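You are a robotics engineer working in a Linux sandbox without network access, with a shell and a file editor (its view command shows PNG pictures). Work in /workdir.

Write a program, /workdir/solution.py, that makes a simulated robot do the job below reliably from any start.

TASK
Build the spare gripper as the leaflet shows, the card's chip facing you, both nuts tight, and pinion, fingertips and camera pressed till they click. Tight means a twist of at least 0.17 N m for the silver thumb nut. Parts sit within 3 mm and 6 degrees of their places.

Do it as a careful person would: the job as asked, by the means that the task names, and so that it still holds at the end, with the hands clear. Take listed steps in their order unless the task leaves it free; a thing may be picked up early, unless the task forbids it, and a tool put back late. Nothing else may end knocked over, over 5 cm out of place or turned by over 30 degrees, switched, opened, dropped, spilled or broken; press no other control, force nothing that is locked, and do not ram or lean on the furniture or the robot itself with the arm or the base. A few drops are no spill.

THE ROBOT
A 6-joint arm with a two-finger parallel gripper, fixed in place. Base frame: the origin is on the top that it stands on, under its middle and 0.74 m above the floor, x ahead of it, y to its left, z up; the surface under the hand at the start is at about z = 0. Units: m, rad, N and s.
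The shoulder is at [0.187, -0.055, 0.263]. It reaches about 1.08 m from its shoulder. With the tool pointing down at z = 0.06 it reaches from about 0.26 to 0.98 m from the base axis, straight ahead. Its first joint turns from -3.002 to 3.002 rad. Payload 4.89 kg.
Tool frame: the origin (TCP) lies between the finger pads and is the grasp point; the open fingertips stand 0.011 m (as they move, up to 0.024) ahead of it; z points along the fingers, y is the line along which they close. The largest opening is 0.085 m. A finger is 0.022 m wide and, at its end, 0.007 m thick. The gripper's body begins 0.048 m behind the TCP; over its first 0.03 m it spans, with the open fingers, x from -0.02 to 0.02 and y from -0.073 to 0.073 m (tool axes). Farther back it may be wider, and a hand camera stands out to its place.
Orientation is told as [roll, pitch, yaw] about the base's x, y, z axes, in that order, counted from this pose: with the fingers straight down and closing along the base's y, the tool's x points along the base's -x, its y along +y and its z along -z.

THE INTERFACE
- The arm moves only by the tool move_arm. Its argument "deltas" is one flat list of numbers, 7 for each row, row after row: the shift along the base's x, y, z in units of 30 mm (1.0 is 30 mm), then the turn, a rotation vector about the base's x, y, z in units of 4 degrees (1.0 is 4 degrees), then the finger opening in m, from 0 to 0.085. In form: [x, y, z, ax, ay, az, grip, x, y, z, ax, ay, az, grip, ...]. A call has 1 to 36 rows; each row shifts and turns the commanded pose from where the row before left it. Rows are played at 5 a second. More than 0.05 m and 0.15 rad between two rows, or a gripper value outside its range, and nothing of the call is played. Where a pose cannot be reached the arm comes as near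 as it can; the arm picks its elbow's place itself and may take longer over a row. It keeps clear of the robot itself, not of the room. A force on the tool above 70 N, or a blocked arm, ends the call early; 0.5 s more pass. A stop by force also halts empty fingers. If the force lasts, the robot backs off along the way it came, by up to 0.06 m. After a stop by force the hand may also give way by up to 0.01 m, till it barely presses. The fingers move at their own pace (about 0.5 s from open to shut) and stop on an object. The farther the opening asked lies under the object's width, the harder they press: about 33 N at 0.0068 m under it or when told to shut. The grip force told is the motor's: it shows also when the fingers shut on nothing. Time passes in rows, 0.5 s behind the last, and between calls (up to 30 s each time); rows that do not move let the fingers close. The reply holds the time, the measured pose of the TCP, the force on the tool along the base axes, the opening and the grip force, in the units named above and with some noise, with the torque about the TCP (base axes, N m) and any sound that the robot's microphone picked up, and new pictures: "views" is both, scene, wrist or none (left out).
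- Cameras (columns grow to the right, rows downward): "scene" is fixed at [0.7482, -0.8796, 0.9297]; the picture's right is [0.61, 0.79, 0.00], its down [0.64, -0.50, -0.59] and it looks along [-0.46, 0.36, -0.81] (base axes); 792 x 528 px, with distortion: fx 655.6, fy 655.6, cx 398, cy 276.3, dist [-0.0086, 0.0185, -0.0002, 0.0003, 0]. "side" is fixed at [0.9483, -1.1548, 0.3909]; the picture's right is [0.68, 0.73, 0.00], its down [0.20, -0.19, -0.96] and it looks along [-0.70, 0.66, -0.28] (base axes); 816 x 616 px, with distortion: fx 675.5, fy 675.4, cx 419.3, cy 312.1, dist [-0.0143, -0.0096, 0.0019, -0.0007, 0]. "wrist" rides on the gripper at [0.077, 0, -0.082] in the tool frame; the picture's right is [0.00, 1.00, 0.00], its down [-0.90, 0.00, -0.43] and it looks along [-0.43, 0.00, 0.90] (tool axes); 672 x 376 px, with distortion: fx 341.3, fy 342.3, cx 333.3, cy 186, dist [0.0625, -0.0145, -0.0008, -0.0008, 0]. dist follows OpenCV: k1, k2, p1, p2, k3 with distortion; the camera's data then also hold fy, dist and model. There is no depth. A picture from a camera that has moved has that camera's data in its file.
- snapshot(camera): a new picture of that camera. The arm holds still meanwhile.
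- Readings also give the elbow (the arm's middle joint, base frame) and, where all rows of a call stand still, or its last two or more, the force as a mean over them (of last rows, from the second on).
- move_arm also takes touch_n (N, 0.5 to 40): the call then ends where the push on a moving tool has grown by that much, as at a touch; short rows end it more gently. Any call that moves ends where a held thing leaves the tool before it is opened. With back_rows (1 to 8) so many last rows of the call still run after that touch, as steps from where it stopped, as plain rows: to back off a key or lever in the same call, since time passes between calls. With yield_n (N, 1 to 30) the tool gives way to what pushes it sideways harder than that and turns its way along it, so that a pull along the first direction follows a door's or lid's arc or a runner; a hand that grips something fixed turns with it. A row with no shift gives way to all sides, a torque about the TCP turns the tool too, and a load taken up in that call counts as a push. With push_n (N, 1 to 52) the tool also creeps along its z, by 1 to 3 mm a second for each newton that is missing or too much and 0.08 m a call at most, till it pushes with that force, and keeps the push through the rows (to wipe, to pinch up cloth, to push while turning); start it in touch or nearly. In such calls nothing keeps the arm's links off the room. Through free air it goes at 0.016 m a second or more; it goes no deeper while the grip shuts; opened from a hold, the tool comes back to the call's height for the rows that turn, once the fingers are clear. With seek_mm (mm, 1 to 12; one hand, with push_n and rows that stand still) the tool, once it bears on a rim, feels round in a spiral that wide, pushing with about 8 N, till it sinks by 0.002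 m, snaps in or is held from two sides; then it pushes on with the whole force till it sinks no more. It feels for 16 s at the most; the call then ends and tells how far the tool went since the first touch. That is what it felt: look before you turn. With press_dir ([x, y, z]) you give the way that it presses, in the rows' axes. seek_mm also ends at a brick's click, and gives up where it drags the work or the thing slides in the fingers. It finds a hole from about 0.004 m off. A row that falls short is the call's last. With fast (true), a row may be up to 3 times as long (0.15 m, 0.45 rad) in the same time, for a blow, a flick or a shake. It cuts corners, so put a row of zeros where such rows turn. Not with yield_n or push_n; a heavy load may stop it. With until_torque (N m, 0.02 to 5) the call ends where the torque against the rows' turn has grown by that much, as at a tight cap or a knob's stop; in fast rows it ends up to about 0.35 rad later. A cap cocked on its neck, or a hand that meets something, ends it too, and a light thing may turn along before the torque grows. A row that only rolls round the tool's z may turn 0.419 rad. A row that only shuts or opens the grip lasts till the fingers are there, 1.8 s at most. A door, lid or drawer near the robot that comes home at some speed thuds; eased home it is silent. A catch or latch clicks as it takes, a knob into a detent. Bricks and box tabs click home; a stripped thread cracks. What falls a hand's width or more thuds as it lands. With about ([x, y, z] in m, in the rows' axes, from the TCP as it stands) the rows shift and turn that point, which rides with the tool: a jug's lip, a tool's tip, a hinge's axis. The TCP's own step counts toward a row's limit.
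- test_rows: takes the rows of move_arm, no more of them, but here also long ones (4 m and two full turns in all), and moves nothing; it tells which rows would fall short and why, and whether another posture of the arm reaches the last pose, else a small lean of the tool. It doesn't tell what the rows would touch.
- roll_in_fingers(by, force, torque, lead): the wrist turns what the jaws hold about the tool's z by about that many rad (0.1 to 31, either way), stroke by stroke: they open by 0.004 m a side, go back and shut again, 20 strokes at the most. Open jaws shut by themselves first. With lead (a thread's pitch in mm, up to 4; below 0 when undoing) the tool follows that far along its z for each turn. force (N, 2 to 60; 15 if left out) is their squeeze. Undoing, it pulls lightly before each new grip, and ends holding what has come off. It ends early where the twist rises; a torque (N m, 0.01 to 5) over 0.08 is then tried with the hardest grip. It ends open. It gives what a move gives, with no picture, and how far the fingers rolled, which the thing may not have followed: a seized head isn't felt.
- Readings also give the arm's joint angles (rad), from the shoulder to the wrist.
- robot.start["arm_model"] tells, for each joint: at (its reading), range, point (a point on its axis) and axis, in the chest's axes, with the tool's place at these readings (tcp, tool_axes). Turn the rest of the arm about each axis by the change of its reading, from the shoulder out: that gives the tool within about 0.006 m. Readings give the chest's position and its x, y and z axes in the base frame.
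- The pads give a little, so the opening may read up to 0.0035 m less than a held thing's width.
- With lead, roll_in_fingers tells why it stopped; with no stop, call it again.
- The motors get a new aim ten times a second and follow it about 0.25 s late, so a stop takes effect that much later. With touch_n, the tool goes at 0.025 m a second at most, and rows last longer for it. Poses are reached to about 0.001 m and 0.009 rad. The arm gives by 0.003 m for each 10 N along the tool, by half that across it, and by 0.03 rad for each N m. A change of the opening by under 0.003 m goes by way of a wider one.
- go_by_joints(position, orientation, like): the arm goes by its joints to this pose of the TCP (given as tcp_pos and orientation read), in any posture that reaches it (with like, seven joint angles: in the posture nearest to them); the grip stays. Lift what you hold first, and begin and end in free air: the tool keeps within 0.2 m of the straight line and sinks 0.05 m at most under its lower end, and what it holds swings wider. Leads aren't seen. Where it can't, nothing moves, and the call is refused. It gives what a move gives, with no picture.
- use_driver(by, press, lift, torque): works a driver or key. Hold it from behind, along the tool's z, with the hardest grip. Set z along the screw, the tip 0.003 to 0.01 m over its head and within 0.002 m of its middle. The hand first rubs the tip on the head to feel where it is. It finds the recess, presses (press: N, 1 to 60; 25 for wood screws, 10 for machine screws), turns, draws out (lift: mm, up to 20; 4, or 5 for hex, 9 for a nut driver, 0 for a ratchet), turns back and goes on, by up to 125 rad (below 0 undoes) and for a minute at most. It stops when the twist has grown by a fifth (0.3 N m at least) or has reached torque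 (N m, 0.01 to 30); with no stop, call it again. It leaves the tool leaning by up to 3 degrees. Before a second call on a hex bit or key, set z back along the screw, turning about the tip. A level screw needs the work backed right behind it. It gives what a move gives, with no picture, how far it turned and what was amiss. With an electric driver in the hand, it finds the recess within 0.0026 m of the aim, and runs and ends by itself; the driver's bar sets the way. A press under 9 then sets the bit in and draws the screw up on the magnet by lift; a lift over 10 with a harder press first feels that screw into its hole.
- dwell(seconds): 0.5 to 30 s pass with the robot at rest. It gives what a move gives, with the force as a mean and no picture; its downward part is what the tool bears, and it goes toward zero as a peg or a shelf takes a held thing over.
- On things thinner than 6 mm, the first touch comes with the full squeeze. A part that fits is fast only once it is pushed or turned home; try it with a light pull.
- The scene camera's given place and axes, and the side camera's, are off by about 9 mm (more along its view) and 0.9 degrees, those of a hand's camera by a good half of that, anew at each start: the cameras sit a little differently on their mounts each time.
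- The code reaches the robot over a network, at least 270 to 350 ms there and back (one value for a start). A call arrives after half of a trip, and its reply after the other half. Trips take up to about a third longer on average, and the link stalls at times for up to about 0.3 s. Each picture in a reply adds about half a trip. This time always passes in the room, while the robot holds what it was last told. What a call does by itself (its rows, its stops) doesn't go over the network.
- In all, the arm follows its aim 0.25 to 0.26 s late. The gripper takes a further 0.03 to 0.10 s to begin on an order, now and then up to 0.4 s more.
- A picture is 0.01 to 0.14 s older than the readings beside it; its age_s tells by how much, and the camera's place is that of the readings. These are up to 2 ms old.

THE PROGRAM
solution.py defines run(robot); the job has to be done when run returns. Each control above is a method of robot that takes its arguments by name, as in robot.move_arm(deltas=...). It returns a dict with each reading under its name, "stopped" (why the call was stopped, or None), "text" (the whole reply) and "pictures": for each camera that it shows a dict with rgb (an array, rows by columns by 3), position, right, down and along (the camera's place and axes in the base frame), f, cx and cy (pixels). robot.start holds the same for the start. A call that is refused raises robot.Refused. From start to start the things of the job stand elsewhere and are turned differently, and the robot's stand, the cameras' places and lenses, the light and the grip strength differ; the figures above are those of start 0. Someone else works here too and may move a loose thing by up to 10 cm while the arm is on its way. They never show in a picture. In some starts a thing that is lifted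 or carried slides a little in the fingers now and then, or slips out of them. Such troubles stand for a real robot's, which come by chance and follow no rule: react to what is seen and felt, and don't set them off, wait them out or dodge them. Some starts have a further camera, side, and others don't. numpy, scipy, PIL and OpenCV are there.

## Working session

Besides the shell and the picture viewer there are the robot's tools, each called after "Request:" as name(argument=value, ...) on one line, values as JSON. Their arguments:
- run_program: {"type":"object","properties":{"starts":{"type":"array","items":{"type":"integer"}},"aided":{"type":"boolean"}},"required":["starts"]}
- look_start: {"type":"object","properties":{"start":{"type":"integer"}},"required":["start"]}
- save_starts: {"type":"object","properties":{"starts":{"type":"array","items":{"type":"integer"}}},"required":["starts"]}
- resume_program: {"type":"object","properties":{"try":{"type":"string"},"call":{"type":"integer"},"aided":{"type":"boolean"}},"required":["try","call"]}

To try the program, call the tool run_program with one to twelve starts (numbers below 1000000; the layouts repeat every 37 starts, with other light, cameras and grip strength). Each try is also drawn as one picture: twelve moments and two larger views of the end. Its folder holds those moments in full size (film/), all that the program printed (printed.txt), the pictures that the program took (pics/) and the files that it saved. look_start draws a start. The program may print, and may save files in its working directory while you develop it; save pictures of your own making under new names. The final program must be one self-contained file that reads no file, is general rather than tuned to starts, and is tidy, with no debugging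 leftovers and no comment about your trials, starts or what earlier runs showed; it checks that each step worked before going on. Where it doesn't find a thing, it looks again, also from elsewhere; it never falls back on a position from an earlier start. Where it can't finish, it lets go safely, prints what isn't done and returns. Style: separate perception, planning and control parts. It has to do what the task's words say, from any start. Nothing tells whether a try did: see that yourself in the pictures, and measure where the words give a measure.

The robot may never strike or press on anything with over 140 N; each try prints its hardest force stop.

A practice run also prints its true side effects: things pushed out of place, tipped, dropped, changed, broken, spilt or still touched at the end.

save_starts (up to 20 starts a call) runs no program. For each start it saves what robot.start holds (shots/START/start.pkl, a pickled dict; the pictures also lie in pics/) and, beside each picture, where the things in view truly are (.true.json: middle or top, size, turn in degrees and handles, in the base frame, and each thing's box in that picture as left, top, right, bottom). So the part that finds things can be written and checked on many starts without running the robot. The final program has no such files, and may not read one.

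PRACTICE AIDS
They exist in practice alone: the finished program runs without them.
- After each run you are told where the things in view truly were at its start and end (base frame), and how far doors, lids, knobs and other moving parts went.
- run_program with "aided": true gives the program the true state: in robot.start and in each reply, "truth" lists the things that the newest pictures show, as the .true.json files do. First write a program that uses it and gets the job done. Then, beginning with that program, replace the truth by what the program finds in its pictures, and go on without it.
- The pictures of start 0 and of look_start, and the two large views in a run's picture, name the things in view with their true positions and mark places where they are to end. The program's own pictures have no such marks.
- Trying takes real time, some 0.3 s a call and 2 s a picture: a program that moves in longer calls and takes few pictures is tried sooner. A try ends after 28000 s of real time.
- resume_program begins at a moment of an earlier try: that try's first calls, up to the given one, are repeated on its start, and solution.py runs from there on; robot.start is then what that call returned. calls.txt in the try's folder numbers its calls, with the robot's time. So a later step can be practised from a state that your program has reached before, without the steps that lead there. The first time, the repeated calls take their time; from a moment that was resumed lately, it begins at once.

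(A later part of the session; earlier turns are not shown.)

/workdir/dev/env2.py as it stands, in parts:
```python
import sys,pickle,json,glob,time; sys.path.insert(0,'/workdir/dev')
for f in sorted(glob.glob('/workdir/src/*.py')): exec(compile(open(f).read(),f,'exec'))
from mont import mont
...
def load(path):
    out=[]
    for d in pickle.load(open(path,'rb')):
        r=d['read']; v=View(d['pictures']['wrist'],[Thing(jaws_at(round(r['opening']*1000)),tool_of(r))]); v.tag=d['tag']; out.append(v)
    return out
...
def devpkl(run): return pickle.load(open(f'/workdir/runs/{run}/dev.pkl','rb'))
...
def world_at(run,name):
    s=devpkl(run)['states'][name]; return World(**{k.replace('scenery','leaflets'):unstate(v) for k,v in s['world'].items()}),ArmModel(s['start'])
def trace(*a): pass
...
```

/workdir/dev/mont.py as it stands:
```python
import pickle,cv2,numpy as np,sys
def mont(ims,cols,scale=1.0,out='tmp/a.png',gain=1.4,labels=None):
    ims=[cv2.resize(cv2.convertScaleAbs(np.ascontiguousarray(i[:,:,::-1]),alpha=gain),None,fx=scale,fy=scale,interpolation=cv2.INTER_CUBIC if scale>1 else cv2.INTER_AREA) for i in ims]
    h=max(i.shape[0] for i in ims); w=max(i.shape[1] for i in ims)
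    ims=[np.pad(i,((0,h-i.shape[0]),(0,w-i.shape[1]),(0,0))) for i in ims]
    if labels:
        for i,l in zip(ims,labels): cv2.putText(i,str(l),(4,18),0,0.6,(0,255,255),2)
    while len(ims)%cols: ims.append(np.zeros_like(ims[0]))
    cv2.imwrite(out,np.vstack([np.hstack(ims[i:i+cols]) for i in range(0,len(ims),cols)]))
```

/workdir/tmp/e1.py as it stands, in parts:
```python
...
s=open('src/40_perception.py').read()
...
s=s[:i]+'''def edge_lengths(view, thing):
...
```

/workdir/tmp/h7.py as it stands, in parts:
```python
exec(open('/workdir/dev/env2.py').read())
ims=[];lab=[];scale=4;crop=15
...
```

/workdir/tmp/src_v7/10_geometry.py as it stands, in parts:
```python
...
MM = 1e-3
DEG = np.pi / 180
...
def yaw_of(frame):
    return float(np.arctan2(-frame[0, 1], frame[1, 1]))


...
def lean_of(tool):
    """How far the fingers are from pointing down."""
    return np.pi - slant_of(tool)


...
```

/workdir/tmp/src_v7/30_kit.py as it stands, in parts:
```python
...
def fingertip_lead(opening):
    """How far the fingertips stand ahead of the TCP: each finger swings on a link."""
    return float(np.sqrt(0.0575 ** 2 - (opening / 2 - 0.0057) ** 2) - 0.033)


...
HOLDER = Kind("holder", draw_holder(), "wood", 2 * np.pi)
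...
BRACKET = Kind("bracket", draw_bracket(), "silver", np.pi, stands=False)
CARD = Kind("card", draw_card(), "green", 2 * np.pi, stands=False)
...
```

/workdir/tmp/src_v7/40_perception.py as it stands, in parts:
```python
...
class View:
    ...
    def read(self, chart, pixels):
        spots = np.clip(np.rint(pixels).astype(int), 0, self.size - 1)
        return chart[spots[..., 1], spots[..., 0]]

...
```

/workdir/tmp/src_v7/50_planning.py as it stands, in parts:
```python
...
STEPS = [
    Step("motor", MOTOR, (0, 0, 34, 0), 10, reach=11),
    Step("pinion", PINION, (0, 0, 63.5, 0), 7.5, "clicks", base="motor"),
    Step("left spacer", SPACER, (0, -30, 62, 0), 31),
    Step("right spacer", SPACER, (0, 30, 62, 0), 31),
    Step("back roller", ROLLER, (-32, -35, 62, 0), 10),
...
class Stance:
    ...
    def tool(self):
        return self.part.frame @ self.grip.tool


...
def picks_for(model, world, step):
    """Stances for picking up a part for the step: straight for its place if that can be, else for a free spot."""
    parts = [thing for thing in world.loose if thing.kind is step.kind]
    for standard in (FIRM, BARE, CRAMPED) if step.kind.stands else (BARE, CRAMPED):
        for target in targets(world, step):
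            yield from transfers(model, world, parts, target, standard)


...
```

```bash
cd /workdir && cat > tmp/r1.py <<'E'
import sys
ver=sys.argv[1]
src=open('/workdir/dev/env2.py').read().replace("/workdir/src/*.py",ver+"/*.py")
exec(src)
w,m=world_at('030_start79','bracket')
step=next(s for s in STEPS if s.name=='bracket')
print([(t.kind.name,t.middle/MM) for t in w.loose if t.kind in (BRACKET,CARD,HOLDER)], w.done)
t0=time.time()
for i,p in zip(range(6),picks_for(m,w,step)):
    print(p.grip.width/MM,yaw_of(p.tool)/DEG,lean_of(p.tool)/DEG,p.tool[:3,3]/MM,p.merit,time.time()-t0)
print(time.time()-t0)
E
export OMP_NUM_THREADS=1 OPENBLAS_NUM_THREADS=1; timeout 300 python3 tmp/r1.py /workdir/src; timeout 300 python3 tmp/r1.py /workdir/tmp/src_v6
```

```text
[('holder', array([ 163. , -246.7,   11.7])), ('card', array([ 162.1, -281.5,   31. ])), ('bracket', array([ 168.9, -206.3,   44.1]))] ['motor', 'front roller', 'right end stop']
8.724583625793457
[('holder', array([ 163. , -246.7,   11.7])), ('card', array([ 162.1, -281.5,   31. ])), ('bracket', array([ 168.9, -206.3,   44.1]))] ['motor', 'front roller', 'right end stop']
27.5 -2.877027226825177 18.572491219064155 [ 175.3 -206.8   76.8] 0.36965528048110946 0.880587100982666
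27.5 -2.877027226825177 18.572491219064155 [ 178.1 -206.9   75.9] 0.4020000800369201 0.9561138153076172
27.5 -2.877027226825177 18.572491219064155 [ 175.3 -206.8   76.8] 0.295624046154155 0.9564666748046875
27.5 -2.877027226825177 18.572491219064155 [ 178.1 -206.9   75.9] 0.38298524933569994 0.9566705226898193
27.5 -2.877027226825177 18.572491219064155 [ 180.9 -207.1   74.9] 0.4627264497428643 1.0265283584594727
27.5 -2.877027226825177 18.572491219064155 [ 176.4 -206.9   80.2] 0.3538787134720751 1.1723718643188477
1.1731173992156982
```

```bash
cd /workdir && diff tmp/src_v6/50_planning.py src/50_planning.py | head -150; cat src/30_kit.py | sed -n 1,75p
```

```text
255a256
> DRAG = 0.04  # how far a part that can't be gripped is drawn along the bench
310a312,316
>     roll: float = 0  # the sides are then turned by this about their middle
> 
>     @cached_property
>     def axes(self):
>         return upright(0, 0, 0, self.yaw * DEG) @ pose(turn=(self.roll * DEG, 0, 0))
316,317c322,323
<         grid = itertools.product(across, (0,), np.linspace(*self.heights, 24))
<         return apply(upright(*self.middle, 0, self.yaw * DEG), list(grid)) * MM
---
>         grid = itertools.product(across, (0,), np.linspace(-0.5, 0.5, 24) * np.ptp(self.heights))
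>         return (apply(self.axes, list(grid)) + (*self.middle, np.mean(self.heights))) * MM
321c327
<         flips = (0, 180) if self.kind.period > np.pi else (0,)
---
>         flips = (0, 180) if self.kind.period > np.pi or self.roll else (0,)
323c329
<         return [tool_pose((0, 0, 0), (self.yaw + flip) * DEG, lean * DEG) for flip in flips for lean in leans]
---
>         return [self.axes @ tool_pose((0, 0, 0), flip * DEG, lean * DEG) for flip in flips for lean in leans]
345a352,356
> def endwise(kind, height, length, span, middle=(0, 0)):
>     """A pinch on the foot and the top of a part that has fallen over."""
>     return Pinch(kind, height, length, ((height - span) / 2, (height + span) / 2), 0, middle, merit=-1.0, roll=90)
> 
> 
348c359
<     Pinch(PINION, 23.5, 0, (0, 8.9)),
---
>     Pinch(PINION, 23.9, 0, (0, 8.9)),
367a379,391
>     Pinch(FINGER, 19.9, 19.5, (0, 17), 90, (-5, 0), merit=-1.0),
>     Pinch(RACK, 19.85, 24, (0, 14.6), 90, (-57, 5), merit=-1.0),
>     endwise(MOTOR, 36.3, 3, 3),
>     endwise(PINION, 8.9, 16, 16),
>     endwise(SPACER, 11.4, 10, 10),
>     endwise(ROLLER, 8.3, 11, 11),
>     endwise(STOP, 13.2, 10, 10),
>     endwise(RACK, 9.6, 50, 9.65, (-15, -12.6)),
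>     endwise(NUT, 16.8, 10, 10),
>     endwise(BRACKET, 72.6, 15.4, 7.8),
>     endwise(CARD, 45.7, 30, 1.6),
>     endwise(TIP, 23.15, 15.7, 21.9),
>     endwise(CAMERA, 29, 31.8, 12),
387c411
<         """The poses at which a tool with these axes in the part's frame comes from above and closes level."""
---
>         """The poses at which a tool with these axes in the part's frame closes level, and comes from highest above."""
390c414,415
<         return list(self.frames[rolls < min(rolls.min() + 0.02, 0.45)])
---
>         downs = np.where(rolls < min(rolls.min() + 0.02, 0.45), -tools[:, 2, 2], 0.0)
>         return list(self.frames[downs > max(0.1, downs.max() - 0.05)])
396c421
< def site_of(part):
---
> def site_of(part, round_step):
399c424
<     return Site(part, part.frame @ np.array(symmetries(part.kind)), floor)
---
>     return Site(part, part.frame @ np.array(symmetries(part.kind, round_step)), floor)
492,493c517,519
<     for source, pinch in itertools.product(map(site_of, parts), PINCHES):
<         for attitude in pinch.attitudes() if pinch.kind is source.part.kind else ():
---
>     for part, pinch in itertools.product(parts, [pinch for pinch in PINCHES if pinch.kind is target.part.kind]):
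>         source = site_of(part, np.pi if pinch.roll else 15 * DEG)
>         for attitude in pinch.attitudes():
518a545,573
> @dataclass
> class Drag:
>     """The shut fingers touch a part from above, and draw it along."""
>     part: Thing
>     tool: np.ndarray
>     shift: np.ndarray
> 
> 
> def drags(model, world, part):
>     """Ways to draw a part into the open, the best first."""
>     others, centre = part.apart_from(world.things), apply(part.frame, part.kind.shape.centre)
>     outward = unit(np.r_[world.free_spot() - centre[:2], 0])
>     rated = []
>     for way in (upright(0, 0, 0, yaw)[:3, 0] for yaw in np.arange(0, 360, 30) * DEG):
>         rooms = [room_between([part.at(shifted(part.frame, share * DRAG * way))], others, 0.02)
>                  for share in (0, 0.15, 0.3, 0.6, 1)]
>         if min(rooms) > min(0.0, rooms[0]) - MM:
>             rated.append((rooms[-1] + 0.01 * way @ outward, way))
>     attitudes = [tool_pose((0, 0, 0), yaw * DEG, lean * DEG) for lean in (0, -20, 20, -40, 40, -58, 58)
>                  for yaw in range(0, 360, 30)]
>     for _, way in sorted(rated, key=lambda entry: -entry[0])[:4]:
>         for attitude, share in itertools.product(attitudes, (0, 0.6)):
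>             aim = centre + share * ((part.corners - centre) @ way).max() * way
>             tool = shifted(attitude, aim - apply(attitude, (0, 0, fingertip_lead(0.0))))
>             tool = raised(tool, lift_over(hand_at(tool, 0.0), [part], 0.0))
>             ends = [tool, shifted(tool, DRAG * way)]
>             if all(model.solve(end, others) is not None and lift_over(hand_at(end, 0.0), others, 2 * MM) == 0
>                    for end in ends):
>                 yield Drag(part, tool, DRAG * way)
# ======================================================================================
# The kit: each thing stands on z = 0 of its own frame, as it does on the bench
# ======================================================================================

@dataclass(eq=False)
class Kind:
    name: str
    shape: Shape
    colour: str
    period: float  # the turn about its z after which it is the same again; 0 for a round thing
    reversible: bool = False  # the same when upside down
    stands: bool = True  # steady when set upright on the bench
    tinted: float = 0.6  # the share of its edges that should border on its colour

    @cached_property
    def rests(self):
        """The ways in which it can lie on a level plane through the origin; the first is upright."""
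        downs = [(1, 0, 0)]
        downs += [(0, 1, 0)] if self.period > 0 else []
        downs += [(-1, 0, 0), (0, -1, 0)] if self.period > np.pi else []
        downs += [] if self.reversible else [(0, 0, 1)]
        faces = self.shape.steady_faces()
        found = [np.eye(4)]
        for down in downs:
            face = faces[np.argmax(faces[:, :3] @ down)]
            if face[:3] @ down > 0.8:
                turn = Rotation.align_vectors([(0, 0, -1)], [face[:3]])[0]
                found.append(pose((0, 0, -face[3]), turn.as_rotvec()))
        return found

    @cached_property
    def turns(self):
        """Rotation matrices, about 15 degrees apart, for all the ways in which it can be turned."""
        step, angles = 15 * DEG, []
        for tilt in np.arange(0, (np.pi / 2 if self.reversible else np.pi) + 0.01, step):
            yaws = np.linspace(0, 2 * np.pi, max(1, round(2 * np.pi * np.sin(tilt) / step)), endpoint=False)
            angles += [(spin - yaw, tilt, yaw) for yaw in yaws for spin in np.arange(0, abs(self.period - 0.01), step)]
        return Rotation.from_euler("zyz", angles).as_matrix()


@dataclass(eq=False)
class Thing:
    kind: Kind
    frame: np.ndarray

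    @property
    def middle(self):
        return apply(self.frame, self.kind.shape.middle)

    @property
    def corners(self):
        return apply(self.frame, self.kind.shape.corners)

    def at(self, frame):
        return Thing(self.kind, frame)

    def distance(self, points):
        return self.kind.shape.distance(apply(inverse(self.frame), points))

    def apart_from(self, things):
        """The things, without this one or another estimate of it."""
        return [other for other in things if other.kind is not self.kind or norm(other.middle - self.middle) > 7 * MM]


def draw_housing():
    """x points to the front, y along the racks."""
    solids = [box(0, 0, 97.1, 138.4, 0, 7.3, "silver"), box(3, 0, 130, 47.8, 26.6, 33.2, "dark"),
              cylinder(0, 0, 33, 33.2, 43.3, "dark"), box(56.2, 0, 18.4, 30.5, 33.2, 51.5, "dark"),
              box(-54, 0, 10, 44.9, 33.2, 48.45, "dark")]
    for side in (-1, 1):
        solids += [box(0, side * 59.05, 55.6, 73.5, 26.1, 61.5, "dark"),
                   box(side * 30.9, side * 35, 21.8, 21.6, 46.3, 61.5, "dark"),
                   box(0, side * 44, 24.7, 7.2, 61.5, 65.3, "dark"),
                   cylinder(0, side * 30, 5.5, 61.5, 92.75, "silver"),
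                   cylinder(0, side * 87, 4.6, 61.5, 72, "silver"),
```

```bash
cd /workdir && cat > tmp/r2.py <<'E'
exec(open('/workdir/dev/env2.py').read())
d=devpkl('030_start79')
for c,r in d['replies']:
    if 332<=c<=341:
        print(c,r['time'],np.array(r['tcp_pos'])*1000,np.array(r['orientation'])/DEG,'F',r['force'],r.get('mean force'),'M',r['moment'],'open',r['opening'],r['finger_force'],r['stopped'], r.get('hardest press'))
        if c in(336,337): print(r['text'])
E
export OMP_NUM_THREADS=1 OPENBLAS_NUM_THREADS=1; timeout 300 python3 tmp/r2.py; sed -n '330,342p' runs/030_start79/calls.txt | cut -c1-400; grep -n "def fingertip_lead" -A8 src/*.py; grep -n "Kind(" src/30_kit.py | cut -c1-160
```

```text
332 1241.8 [ 288.  -203.4  137.5] [-0.2  0.1 10. ] F [0.2, -0.7, -0.7] None M [0.01, 0.02, 0.0] open 0.0439 0.1 None None
333 1248.2 [ 288.5 -203.6   37.8] [-0.2  0.1 10. ] F [0.4, -1.1, 0.0] None M [0.01, -0.01, 0.02] open 0.0439 0.1 None None
334 1250.9 [ 287.7 -202.6   22.5] [-0.2  0.1 10. ] F [0.3, -0.3, 0.2] None M [-0.01, -0.04, -0.03] open 0.0439 0.2 None None
335 1252.0 [ 287.7 -202.5   22.5] [-0.2  0.1 10. ] F [0.2, 0.1, -1.1] [-0.04, -0.25, 0.18] M [0.02, -0.02, 0.01] open 0.0439 0.2 None None
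336 1254.3 [ 287.7 -202.1   24. ] [ 0.2 -0.1 10.2] F [-1.1, 0.4, 0.1] [0.07, 0.27, 4.45] M [-0.08, -0.15, 0.0] open 0.0364 39.9 None None
time: 1254.3
tcp_pos: [0.2877, -0.2021, 0.024]
orientation: [0.003, -0.002, 0.178]
force: [-1.1, 0.4, 0.1]
mean force: [0.07, 0.27, 4.45]
moment: [-0.08, -0.15, 0.0]
opening: 0.0364
finger_force: 39.9
joint angles: [-1.183, 0.379, 0.0, 2.721, 3.098, 1.569, -1.361]
elbow: [0.1265, -0.1429, 0.658]
joints allow a turn about the tool's z of: [4.363, -1.571]
chest position: [0.0001, -0.0001, 0.2631]
chest axes: [[1.0, 0.0, 0.0001], [0.0, 1.0, -0.0001], [-0.0001, 0.0001, 1.0]]
337 1255.2 [ 288.1 -203.2   23.2] [-0.2  0.  10.1] F [0.6, -0.7, -0.1] None M [0.02, 0.02, 0.01] open 0.0364 39.4 stopped in row 1: the force on the tool passed its limit at 70 N (the readings are from after the stop); the commanded pose is now the measured one None
time: 1255.2
tcp_pos: [0.2881, -0.2032, 0.0232]
orientation: [-0.004, 0.0, 0.176]
force: [0.6, -0.7, -0.1]
moment: [0.02, 0.02, 0.01]
opening: 0.0364
finger_force: 39.4
joint angles: [-1.18, 0.386, 0.0, 2.721, 3.11, 1.573, -1.356]
elbow: [0.1254, -0.1455, 0.6568]
joints allow a turn about the tool's z of: [4.363, -1.571]
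chest position: [0.0001, -0.0001, 0.2631]
chest axes: [[1.0, 0.0, 0.0], [0.0, 1.0, 0.0], [0.0, 0.0, 1.0]]
stops so far: 1, the hardest at 70 N
stopped in row 1: the force on the tool passed its limit at 70 N (the readings are from after the stop); the commanded pose is now the measured one
338 1260.4 [ 287.8 -202.9  159.9] [-0.2  0.  10.1] F [0.3, -0.6, 0.6] None M [0.02, 0.01, -0.01] open 0.0364 39.5 None None
339 1262.4 [ 293.3 -207.2  160.7] [-0.3  0.  10.1] F [0.4, 0.7, -0.4] None M [0.0, 0.05, 0.02] open 0.0364 39.0 None None
340 1265.1 [ 282.6 -198.9  161. ] [-0.2  0.  10.1] F [-0.2, -0.1, -0.7] None M [0.0, -0.01, 0.02] open 0.0364 39.6 None None
341 1267.3 [ 288.3 -202.8  160.7] [-0.3  0.  10.1] F [-0.5, 0.0, 0.8] None M [0.01, 0.0, 0.02] open 0.0364 39.7 None None
330 1231.0 s move_arm
331 1239.3 s move_arm
332 1241.8 s move_arm
333 1248.2 s move_arm
334 1250.9 s move_arm
335 1252.0 s move_arm
336 1254.3 s move_arm
337 1255.2 s move_arm
338 1260.4 s move_arm
339 1262.4 s move_arm
340 1265.1 s move_arm
341 1267.3 s move_arm
342 1276.5 s move_arm
src/30_kit.py:178:def fingertip_lead(opening):
src/30_kit.py-179-    """How far the fingertips stand ahead of the TCP: each finger swings on a link."""
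src/30_kit.py-180-    return float(np.sqrt(0.0575 ** 2 - (opening / 2 - 0.0057) ** 2) - 0.033)
src/30_kit.py-181-
src/30_kit.py-182-
src/30_kit.py-183-PALM = Kind("palm", draw_palm(), "dark", 2 * np.pi)
src/30_kit.py-184-BASE_PLATE = Kind("base plate", draw_base_plate(), "dark", 2 * np.pi)
src/30_kit.py-185-LEAFLET = Kind("leaflet", draw_leaflet(), "paper", 2 * np.pi)
src/30_kit.py-186-HOUSING = Kind("housing", draw_housing(), "dark", 2 * np.pi)
175:    return Kind("jaws", Shape(solids, spacing=3.0), "dark", np.pi)
183:PALM = Kind("palm", draw_palm(), "dark", 2 * np.pi)
184:BASE_PLATE = Kind("base plate", draw_base_plate(), "dark", 2 * np.pi)
185:LEAFLET = Kind("leaflet", draw_leaflet(), "paper", 2 * np.pi)
186:HOUSING = Kind("housing", draw_housing(), "dark", 2 * np.pi)
187:HOLDER = Kind("holder", draw_holder(), "wood", 2 * np.pi)
188:MOTOR = Kind("motor", draw_motor(), "brass", 0, tinted=0.35)
189:PINION = Kind("pinion", draw_pinion(), "brass", 0, reversible=True)
190:SPACER = Kind("spacer", draw_sleeve(13.7, 11.4, 6.75, "blue"), "blue", 0, reversible=True)
191:ROLLER = Kind("roller", draw_sleeve(15.6, 8.3, 6.07, "silver"), "silver", 0, reversible=True)
192:STOP = Kind("end stop", draw_sleeve(13.85, 13.2, 5.75, "red"), "red", 0, reversible=True)
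193:RACK = Kind("rack", draw_rack(), "white", 2 * np.pi)
194:COVER = Kind("cover", draw_cover(), "teal", np.pi, reversible=True)
195:NUT = Kind("thumb nut", draw_nut(), "silver", 0)
196:BRACKET = Kind("bracket", draw_bracket(), "silver", np.pi, stands=False)
197:CARD = Kind("card", draw_card(), "green", 2 * np.pi, stands=False)
198:FINGER = Kind("finger", draw_finger(), "orange", 2 * np.pi)
199:TIP = Kind("fingertip", draw_fingertip(), "dark", np.pi)
200:CAMERA = Kind("camera", draw_camera(), "dark", np.pi)
```

```bash
cd /workdir && cat > tmp/r3.py <<'E'
import re,glob,pickle,numpy as np
exec(open('/workdir/dev/env2.py').read())
for d in sorted(glob.glob('/workdir/runs/0[23]*')):
    try: L=open(d+'/trace.txt').read().split('\n')
    except OSError: continue
    pick=None; R=None
    for l in L:
        if ' pick ' in l: pick=l
        m=re.match(r' *(\d+) +closed ([\d.]+) \[(.*)\]',l)
        if m:
            F=np.array(list(map(float,m[3].split())))
            z=float(re.findall(r'-?\d+\.\d+',pick)[2])
            if abs(F).max()>3 or z<3.5:
                if R is None: R=dict(pickle.load(open(d+'/dev.pkl','rb'))['replies'])
                c=int(m[1]); a,b=R.get(c-1),R.get(c)
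                print(d[-11:],pick[:80],'|',m[2],F,'z',a and a['tcp_pos'][2]*1000,b['tcp_pos'][2]*1000,'lead',round(fingertip_lead(b['opening'])*1000,1))
E
export OMP_NUM_THREADS=1 OPENBLAS_NUM_THREADS=1; timeout 500 python3 tmp/r3.py | cut -c1-170 | tail -40; tail -22 runs/030_start84/trace.txt | cut -c1-200
```

```text
026_start21  355 card pick [427.0 -500.6 1.5] w 35.80 yaw -130.56 lean 0.00 0.34 0.47 | 36.20 [-0.2  0.1  1.2] z 22.700000000000003 23.099999999999998 lead 23.1
026_start21  395 card pick [428.5 -565.1 1.5] w 35.80 yaw -65.12 lean 0.00 0.34 0.50 | 36.00 [-0.2 -0.3  0.6] z 22.9 23.2 lead 23.2
026_start21  443 card pick [429.2 -569.1 1.5] w 35.80 yaw -59.96 lean 0.00 0.04 0.50 | 35.80 [0.1 0.1 0.3] z 22.9 23.2 lead 23.2
026_start21  490 card pick [429.7 -569.6 1.5] w 35.80 yaw -60.00 lean 10.00 0.27 0.50 | 35.90 [0.  0.1 0.6] z 24.1 25.0 lead 23.2
026_start21  537 card pick [429.4 -570.1 1.5] w 35.80 yaw -59.64 lean 10.00 0.27 0.50 | 36.10 [-0.2  0.2  0.8] z 24.8 25.0 lead 23.2
026_start21  583 card pick [429.8 -569.6 1.5] w 35.80 yaw -60.53 lean 10.00 -0.16 0.50 | 35.90 [-0.4  0.4  1.5] z 24.6 24.8 lead 23.2
026_start21  630 card pick [430.8 -569.9 1.5] w 35.80 yaw -60.26 lean 10.00 -0.16 0.50 | 35.80 [0.2 0.  1.6] z 24.2 24.6 lead 23.2
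026_start25  230 card pick [462.4 -303.4 1.5] w 35.80 yaw 9.44 lean 0.00 0.20 0.48 | 0.00 [-0.8  0.   6.9] z 22.8 26.700000000000003 lead 24.2
026_start25  271 card pick [464.4 -309.7 1.5] w 35.80 yaw -171.02 lean 0.00 0.20 0.41 | 0.00 [-0.6  0.9  9.4] z 22.8 26.8 lead 24.2
026_start25  301 card pick [464.8 -310.1 1.5] w 35.80 yaw 9.25 lean 0.00 -0.10 0.48 | 13.90 [-0.8  0.6  7.2] z 22.8 25.7 lead 24.5
026_start25  344 card pick [464.6 -310.6 1.5] w 35.80 yaw 9.28 lean 10.00 0.16 0.48 | 35.50 [-0.1  0.1  0.7] z 24.2 24.6 lead 23.2
026_start25  392 card pick [430.9 -568.4 1.5] w 35.80 yaw -60.27 lean 0.00 0.20 0.50 | 0.00 [-0.7  0.5  6.8] z 23.0 27.0 lead 24.2
026_start25  433 card pick [431.8 -568.1 1.5] w 35.80 yaw -59.75 lean 10.00 0.16 0.50 | 35.70 [-0.3 -0.4  0.8] z 24.299999999999997 24.5 lead 23.2
026_start25  482 card pick [430.1 -568.9 1.5] w 35.80 yaw -60.14 lean 10.00 0.16 0.50 | 35.70 [0.  0.1 0.3] z 24.299999999999997 24.9 lead 23.2
026_start25  529 card pick [430.5 -569.2 1.5] w 35.80 yaw -60.10 lean 0.00 -0.25 0.50 | 13.50 [-0.6  0.1  5.3] z 22.4 25.9 lead 24.5
026_start25  571 card pick [430.4 -569.4 1.5] w 35.80 yaw -59.95 lean 0.00 -0.25 0.50 | 13.70 [-0.2 -0.5  5.5] z 22.8 25.8 lead 24.5
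026_start28  118 card pick [352.0 -309.9 1.5] w 35.80 yaw 21.41 lean 0.00 0.34 0.45 | 36.30 [0.2 0.1 0.3] z 23.3 23.400000000000002 lead 23.1
026_start28  158 card pick [431.0 -449.6 1.5] w 35.80 yaw -60.19 lean 60.00 0.23 0.50 | 36.00 [-0.  -0.3  0.8] z 20.5 21.0 lead 23.2
030_start79  329 card pick [303.0 -200.3 1.5] w 35.80 yaw 10.39 lean 0.00 -0.11 0.28 | 36.40 [0.1 0.3 4.5] z 22.5 24.0 lead 23.1
030_start79  376 card pick [431.3 -549.5 1.5] w 35.80 yaw -60.83 lean 0.00 0.34 0.50 | 36.30 [-0.4  0.1  1.1] z 23.099999999999998 23.400000000000002 lead 23.1
030_start79  416 card pick [431.4 -549.6 1.5] w 35.80 yaw -60.67 lean 0.00 -0.11 0.50 | 36.30 [-0.5  0.4  0.9] z 22.9 23.099999999999998 lead 23.1
030_start79  457 card pick [431.4 -550.1 1.5] w 35.80 yaw -60.09 lean 0.00 -0.11 0.50 | 36.00 [0.1 0.2 2.1] z 22.8 23.2 lead 23.2
030_start79  498 card pick [430.8 -548.6 1.5] w 35.80 yaw -60.18 lean 10.00 0.27 0.50 | 36.00 [-0.1  0.2  0.6] z 24.5 24.8 lead 23.2
030_start79  539 card pick [431.3 -549.5 1.5] w 35.80 yaw -60.06 lean 10.00 0.27 0.50 | 36.20 [-0.2  0.4  1.1] z 24.400000000000002 24.7 lead 23.1
030_start79  582 card pick [431.1 -550.1 1.5] w 35.80 yaw -60.69 lean 10.00 -0.16 0.50 | 36.00 [0.2 0.1 0.1] z 24.8 24.9 lead 23.2
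030_start87  370 card pick [377.6 -413.0 1.5] w 35.80 yaw -40.80 lean 60.00 0.23 0.50 | 35.90 [ 0.1 -0.   2.2] z 21.1 21.2 lead 23.2
 482   sight [-0.07 -0.04 0.00] 0.78
 483   sight [-0.19 -0.07 -0.00] 0.86
 485   sight [0.48 0.25 0.00] 0.86
 486   closed 15.90 [-0.16 -0.20 0.07]
 489 DROP left fingertip [354.9 -541.3 73.5] on motor
 491 LOST [350.7 -525.5 74.4]
 504   examine fingertip [203.4 -539.7 7.9] [-1.0 -0.00 -0.00] 0.00 []
 524   examine fingertip [212.5 -505.1 10.9] [-0.00 -1.0 0.00] 0.00 []
 535   examine fingertip [287.2 -570.1 11.6] [-0.00 -0.00 -1.0] 0.00 [[[263.9 -579.9 20.4] [-0.00 -0.99 0.11] 0.64]]
 536 left fingertip pick [415.3 -267.4 11.6] w 21.90 yaw -100.05 lean 0.00 1.00 0.49
 539   sight [-0.20 0.08 -0.00] 0.78
 540   sight [0.03 -0.21 -0.00] 0.84
 542   sight [0.16 0.25 -0.00] 0.93
 543   closed 22.10 [-0.13 0.17 0.09]
 545   put goal [-0.00 0.00 1.0] yaw -90.01 lean 0.11 0.48
 546   slide left [-0.16 -0.06] 0.14
 548      > heard: snap
 548   touch 0.60 [0.10 -0.90 1.0] True
 549   push 0.50 [-0.17 1.7 7.2] True
 553   slid home 0.27 [-0.23 -0.19 0.19]
 555   placed [0.49 0.07 0.63] 0.85 1 True
 555 real time 1812.97 cpu 604.21 rss 728
```

```bash
cd /workdir && cat dev/sub.py; sed -n 186,207p src/30_kit.py; cat src/10_geometry.py; cat tmp/mc.py; grep -n "def chip_is_opposite" -A22 src/40_perception.py; grep -n "def in_slot" -B3 -A32 src/40_perception.py
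```

```text
def sub(f,a,b):
    f='/workdir/src/'+[n for n in sorted(__import__('os').listdir('/workdir/src')) if n.startswith(f)][0] if f[0].isdigit() else f
    s=open(f).read(); assert s.count(a)==1,(f,s.count(a),a); open(f,'w').write(s.replace(a,b))
HOUSING = Kind("housing", draw_housing(), "dark", 2 * np.pi)
HOLDER = Kind("holder", draw_holder(), "wood", 2 * np.pi)
MOTOR = Kind("motor", draw_motor(), "brass", 0, tinted=0.35)
PINION = Kind("pinion", draw_pinion(), "brass", 0, reversible=True)
SPACER = Kind("spacer", draw_sleeve(13.7, 11.4, 6.75, "blue"), "blue", 0, reversible=True)
ROLLER = Kind("roller", draw_sleeve(15.6, 8.3, 6.07, "silver"), "silver", 0, reversible=True)
STOP = Kind("end stop", draw_sleeve(13.85, 13.2, 5.75, "red"), "red", 0, reversible=True)
RACK = Kind("rack", draw_rack(), "white", 2 * np.pi)
COVER = Kind("cover", draw_cover(), "teal", np.pi, reversible=True)
NUT = Kind("thumb nut", draw_nut(), "silver", 0)
BRACKET = Kind("bracket", draw_bracket(), "silver", np.pi, stands=False)
CARD = Kind("card", draw_card(), "green", 2 * np.pi, stands=False)
FINGER = Kind("finger", draw_finger(), "orange", 2 * np.pi)
TIP = Kind("fingertip", draw_fingertip(), "dark", np.pi)
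CAMERA = Kind("camera", draw_camera(), "dark", np.pi)
SLOTS = {CARD: (-35, 0, 8), BRACKET: (40, 0, 8)}  # where they stand in the holder


def in_slot(holder, kind):
    return Thing(kind, holder.frame @ pose(np.array(SLOTS[kind]) * MM))


"""Builds the spare gripper as its leaflet shows.

The file has five parts: geometry, the shapes of the kit, perception, planning and control.
Lengths are in metres and angles in radians, except in the drawings of the shapes (millimetres).
A pose is a 4 x 4 matrix.
"""
import heapq
import itertools
import re
from dataclasses import dataclass, field, replace
from functools import cached_property, lru_cache, partial

import cv2
import numpy as np
from scipy.spatial import ConvexHull
from scipy.spatial.distance import cdist
from scipy.spatial.transform import Rotation

# ======================================================================================
# Geometry
# ======================================================================================

MM = 1e-3
DEG = np.pi / 180


def pose(position=(0, 0, 0), turn=(0, 0, 0)):
    """The pose with this position and this rotation vector."""
    result = np.eye(4)
    result[:3, :3] = cv2.Rodrigues(np.array(turn, float))[0]
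    result[:3, 3] = position
    return result


def upright(x, y, z=0.0, yaw=0.0):
    return pose((x, y, z), (0, 0, yaw))


def inverse(frame):
    result = np.eye(4)
    result[:3, :3] = frame[:3, :3].T
    result[:3, 3] = -frame[:3, :3].T @ frame[:3, 3]
    return result


def apply(frame, points):
    return np.asarray(points, float) @ frame[:3, :3].T + frame[:3, 3]


def shifted(frame, shift):
    result = frame.copy()
    result[:3, 3] += shift
    return result


def raised(frame, height):
    return shifted(frame, (0, 0, height))


def turn_between(start, end):
    """The rotation vector, in the outer axes, that takes one pose's axes to another's."""
    return Rotation.from_matrix(end[:3, :3] @ start[:3, :3].T).as_rotvec()


def alike(first, second, way, turn):
    return norm(first[:3, 3] - second[:3, 3]) < way and norm(turn_between(first, second)) < turn


def yaw_of(frame):
    return float(np.arctan2(-frame[0, 1], frame[1, 1]))


def slant_of(frame):
    """How far a thing's z is from pointing up."""
    return float(np.arccos(np.clip(frame[2, 2], -1, 1)))


def lean_of(tool):
    """How far the fingers are from pointing down."""
    return np.pi - slant_of(tool)


def wrap(angle, period=2 * np.pi):
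    return (angle + period / 2) % period - period / 2


def norm(vectors):
    return np.sqrt(np.einsum("...k,...k", vectors, vectors))


def unit(vectors):
    return vectors / np.maximum(norm(vectors)[..., None], 1e-12)


FINGERS_DOWN = pose(turn=(0, np.pi, 0))


def tool_pose(position, yaw=0.0, pitch=0.0):
    """Fingers down, closing along the base's y at yaw 0; pitch leans them about that line."""
    return upright(*position, yaw) @ pose(turn=(0, pitch, 0)) @ FINGERS_DOWN


exec(open('dev/env2.py').read())
runs=['027_start44','027_start51','027_start54','027_start66','027_start41']
S={r:devpkl(r)['states'] for r in runs}
def world(r,name):
    s=S[r][name]; return World(**{k:unstate(v) for k,v in s['world'].items()}),ArmModel(s['start'])
def sample(rng):
    r=rng.choice(runs); step=STEPS[rng.integers(20)]
    if step.name not in S[r]: return sample(rng)
    w,m=world(r,step.name); src=next(t for t in w.loose if t.kind is step.kind); w.loose.remove(src)
    while True:
        spot=src.middle+rng.uniform()*(w.goal(step).middle-src.middle)+rng.normal(0,0.04,3)
        rests=step.kind.rests[0 if step.kind.stands else 1:]; rest=rests[rng.integers(len(rests))]
        p=Thing(step.kind,upright(*spot[:2],0,rng.uniform(0,6.28))@shifted(rest,-apply(rest,step.kind.shape.middle)*(1,1,0)))
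        if room_between([p],w.things,0.002)<0.0003 or min(t.distance(p.middle[None])[0] for t in w.things)<0: continue
        if rng.uniform()<0.5:
            a=rng.uniform(0,6.28); d=np.array([np.cos(a),np.sin(a),0])*0.001
            for _ in range(50):
                q=p.at(shifted(p.frame,d))
                if room_between([q],w.things,0.002)<0.0003: break
                p=q
        if -0.15<p.middle[0]<0.5: break
    w.loose.append(p); return r,step,w,m,p
if __name__=='__main__':
    rng=np.random.default_rng(int(sys.argv[1])); out=[]
    for i in range(int(sys.argv[2])):
        r,step,w,m,p=sample(rng); t0=time.time(); res=None
        for si,std in enumerate((FIRM,BARE,CRAMPED)):
            for ti,t in enumerate(targets(w,step)):
                if next(transfers(m,w,[p],t,std),None): res=(si,ti); break
            if res: break
        near=sorted((room_between([p],[t],0.03)/MM,t.kind.name) for t in p.apart_from(w.things))[:2]
        print(i,r,step.name,(p.middle-w.housing.frame[:3,3])/MM,p.frame[2,:3],res,[(round(a),b) for a,b in near if a<30],round(time.time()-t0),flush=True)
        out.append((r,step.name,p.frame,res)); pickle.dump(out,open(f'tmp/mc_{sys.argv[1]}.pkl','wb'))
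532:def chip_is_opposite(card, views, others=()):
533-    """Whether the views show that the card's chip is on the other side than its pose has it."""
534-    votes = 0.0
535-    for view in views:
536-        middle, top = (greenness(view, card, level, others) for level in (23, 38))
537-        frontal = unit(apply(inverse(card.frame), view.eye) - CARD.shape.middle)[1]
538-        if np.isfinite(middle + top) and abs(frontal) > 0.3:
539-            votes += frontal if middle < 0.5 * top else -frontal
540-    return votes > 0
541-
542-
543-def righted(part, views, others):
544-    """A fallen part, with the end for its foot that the views bear out; the card's foot has the contacts."""
545-    over = part.at(part.frame @ pose((0, 0, part.kind.shape.high[2]), (0, np.pi, 0)))
546-    if part.kind is TIP:
547-        return likeliest([fit(way, views, others, reaches=(2,)) for way in (part, over)], views, others)
548-    if part.kind is not CARD:
549-        return part
550-    if np.nansum([greenness(view, part, 5, others) - greenness(view, over, 5, others) for view in views]) > 0:
551-        part = over
552-    return part.at(part.frame @ upright(0, 0, 0, np.pi)) if chip_is_opposite(part, views, others) else part
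553-
554-
```

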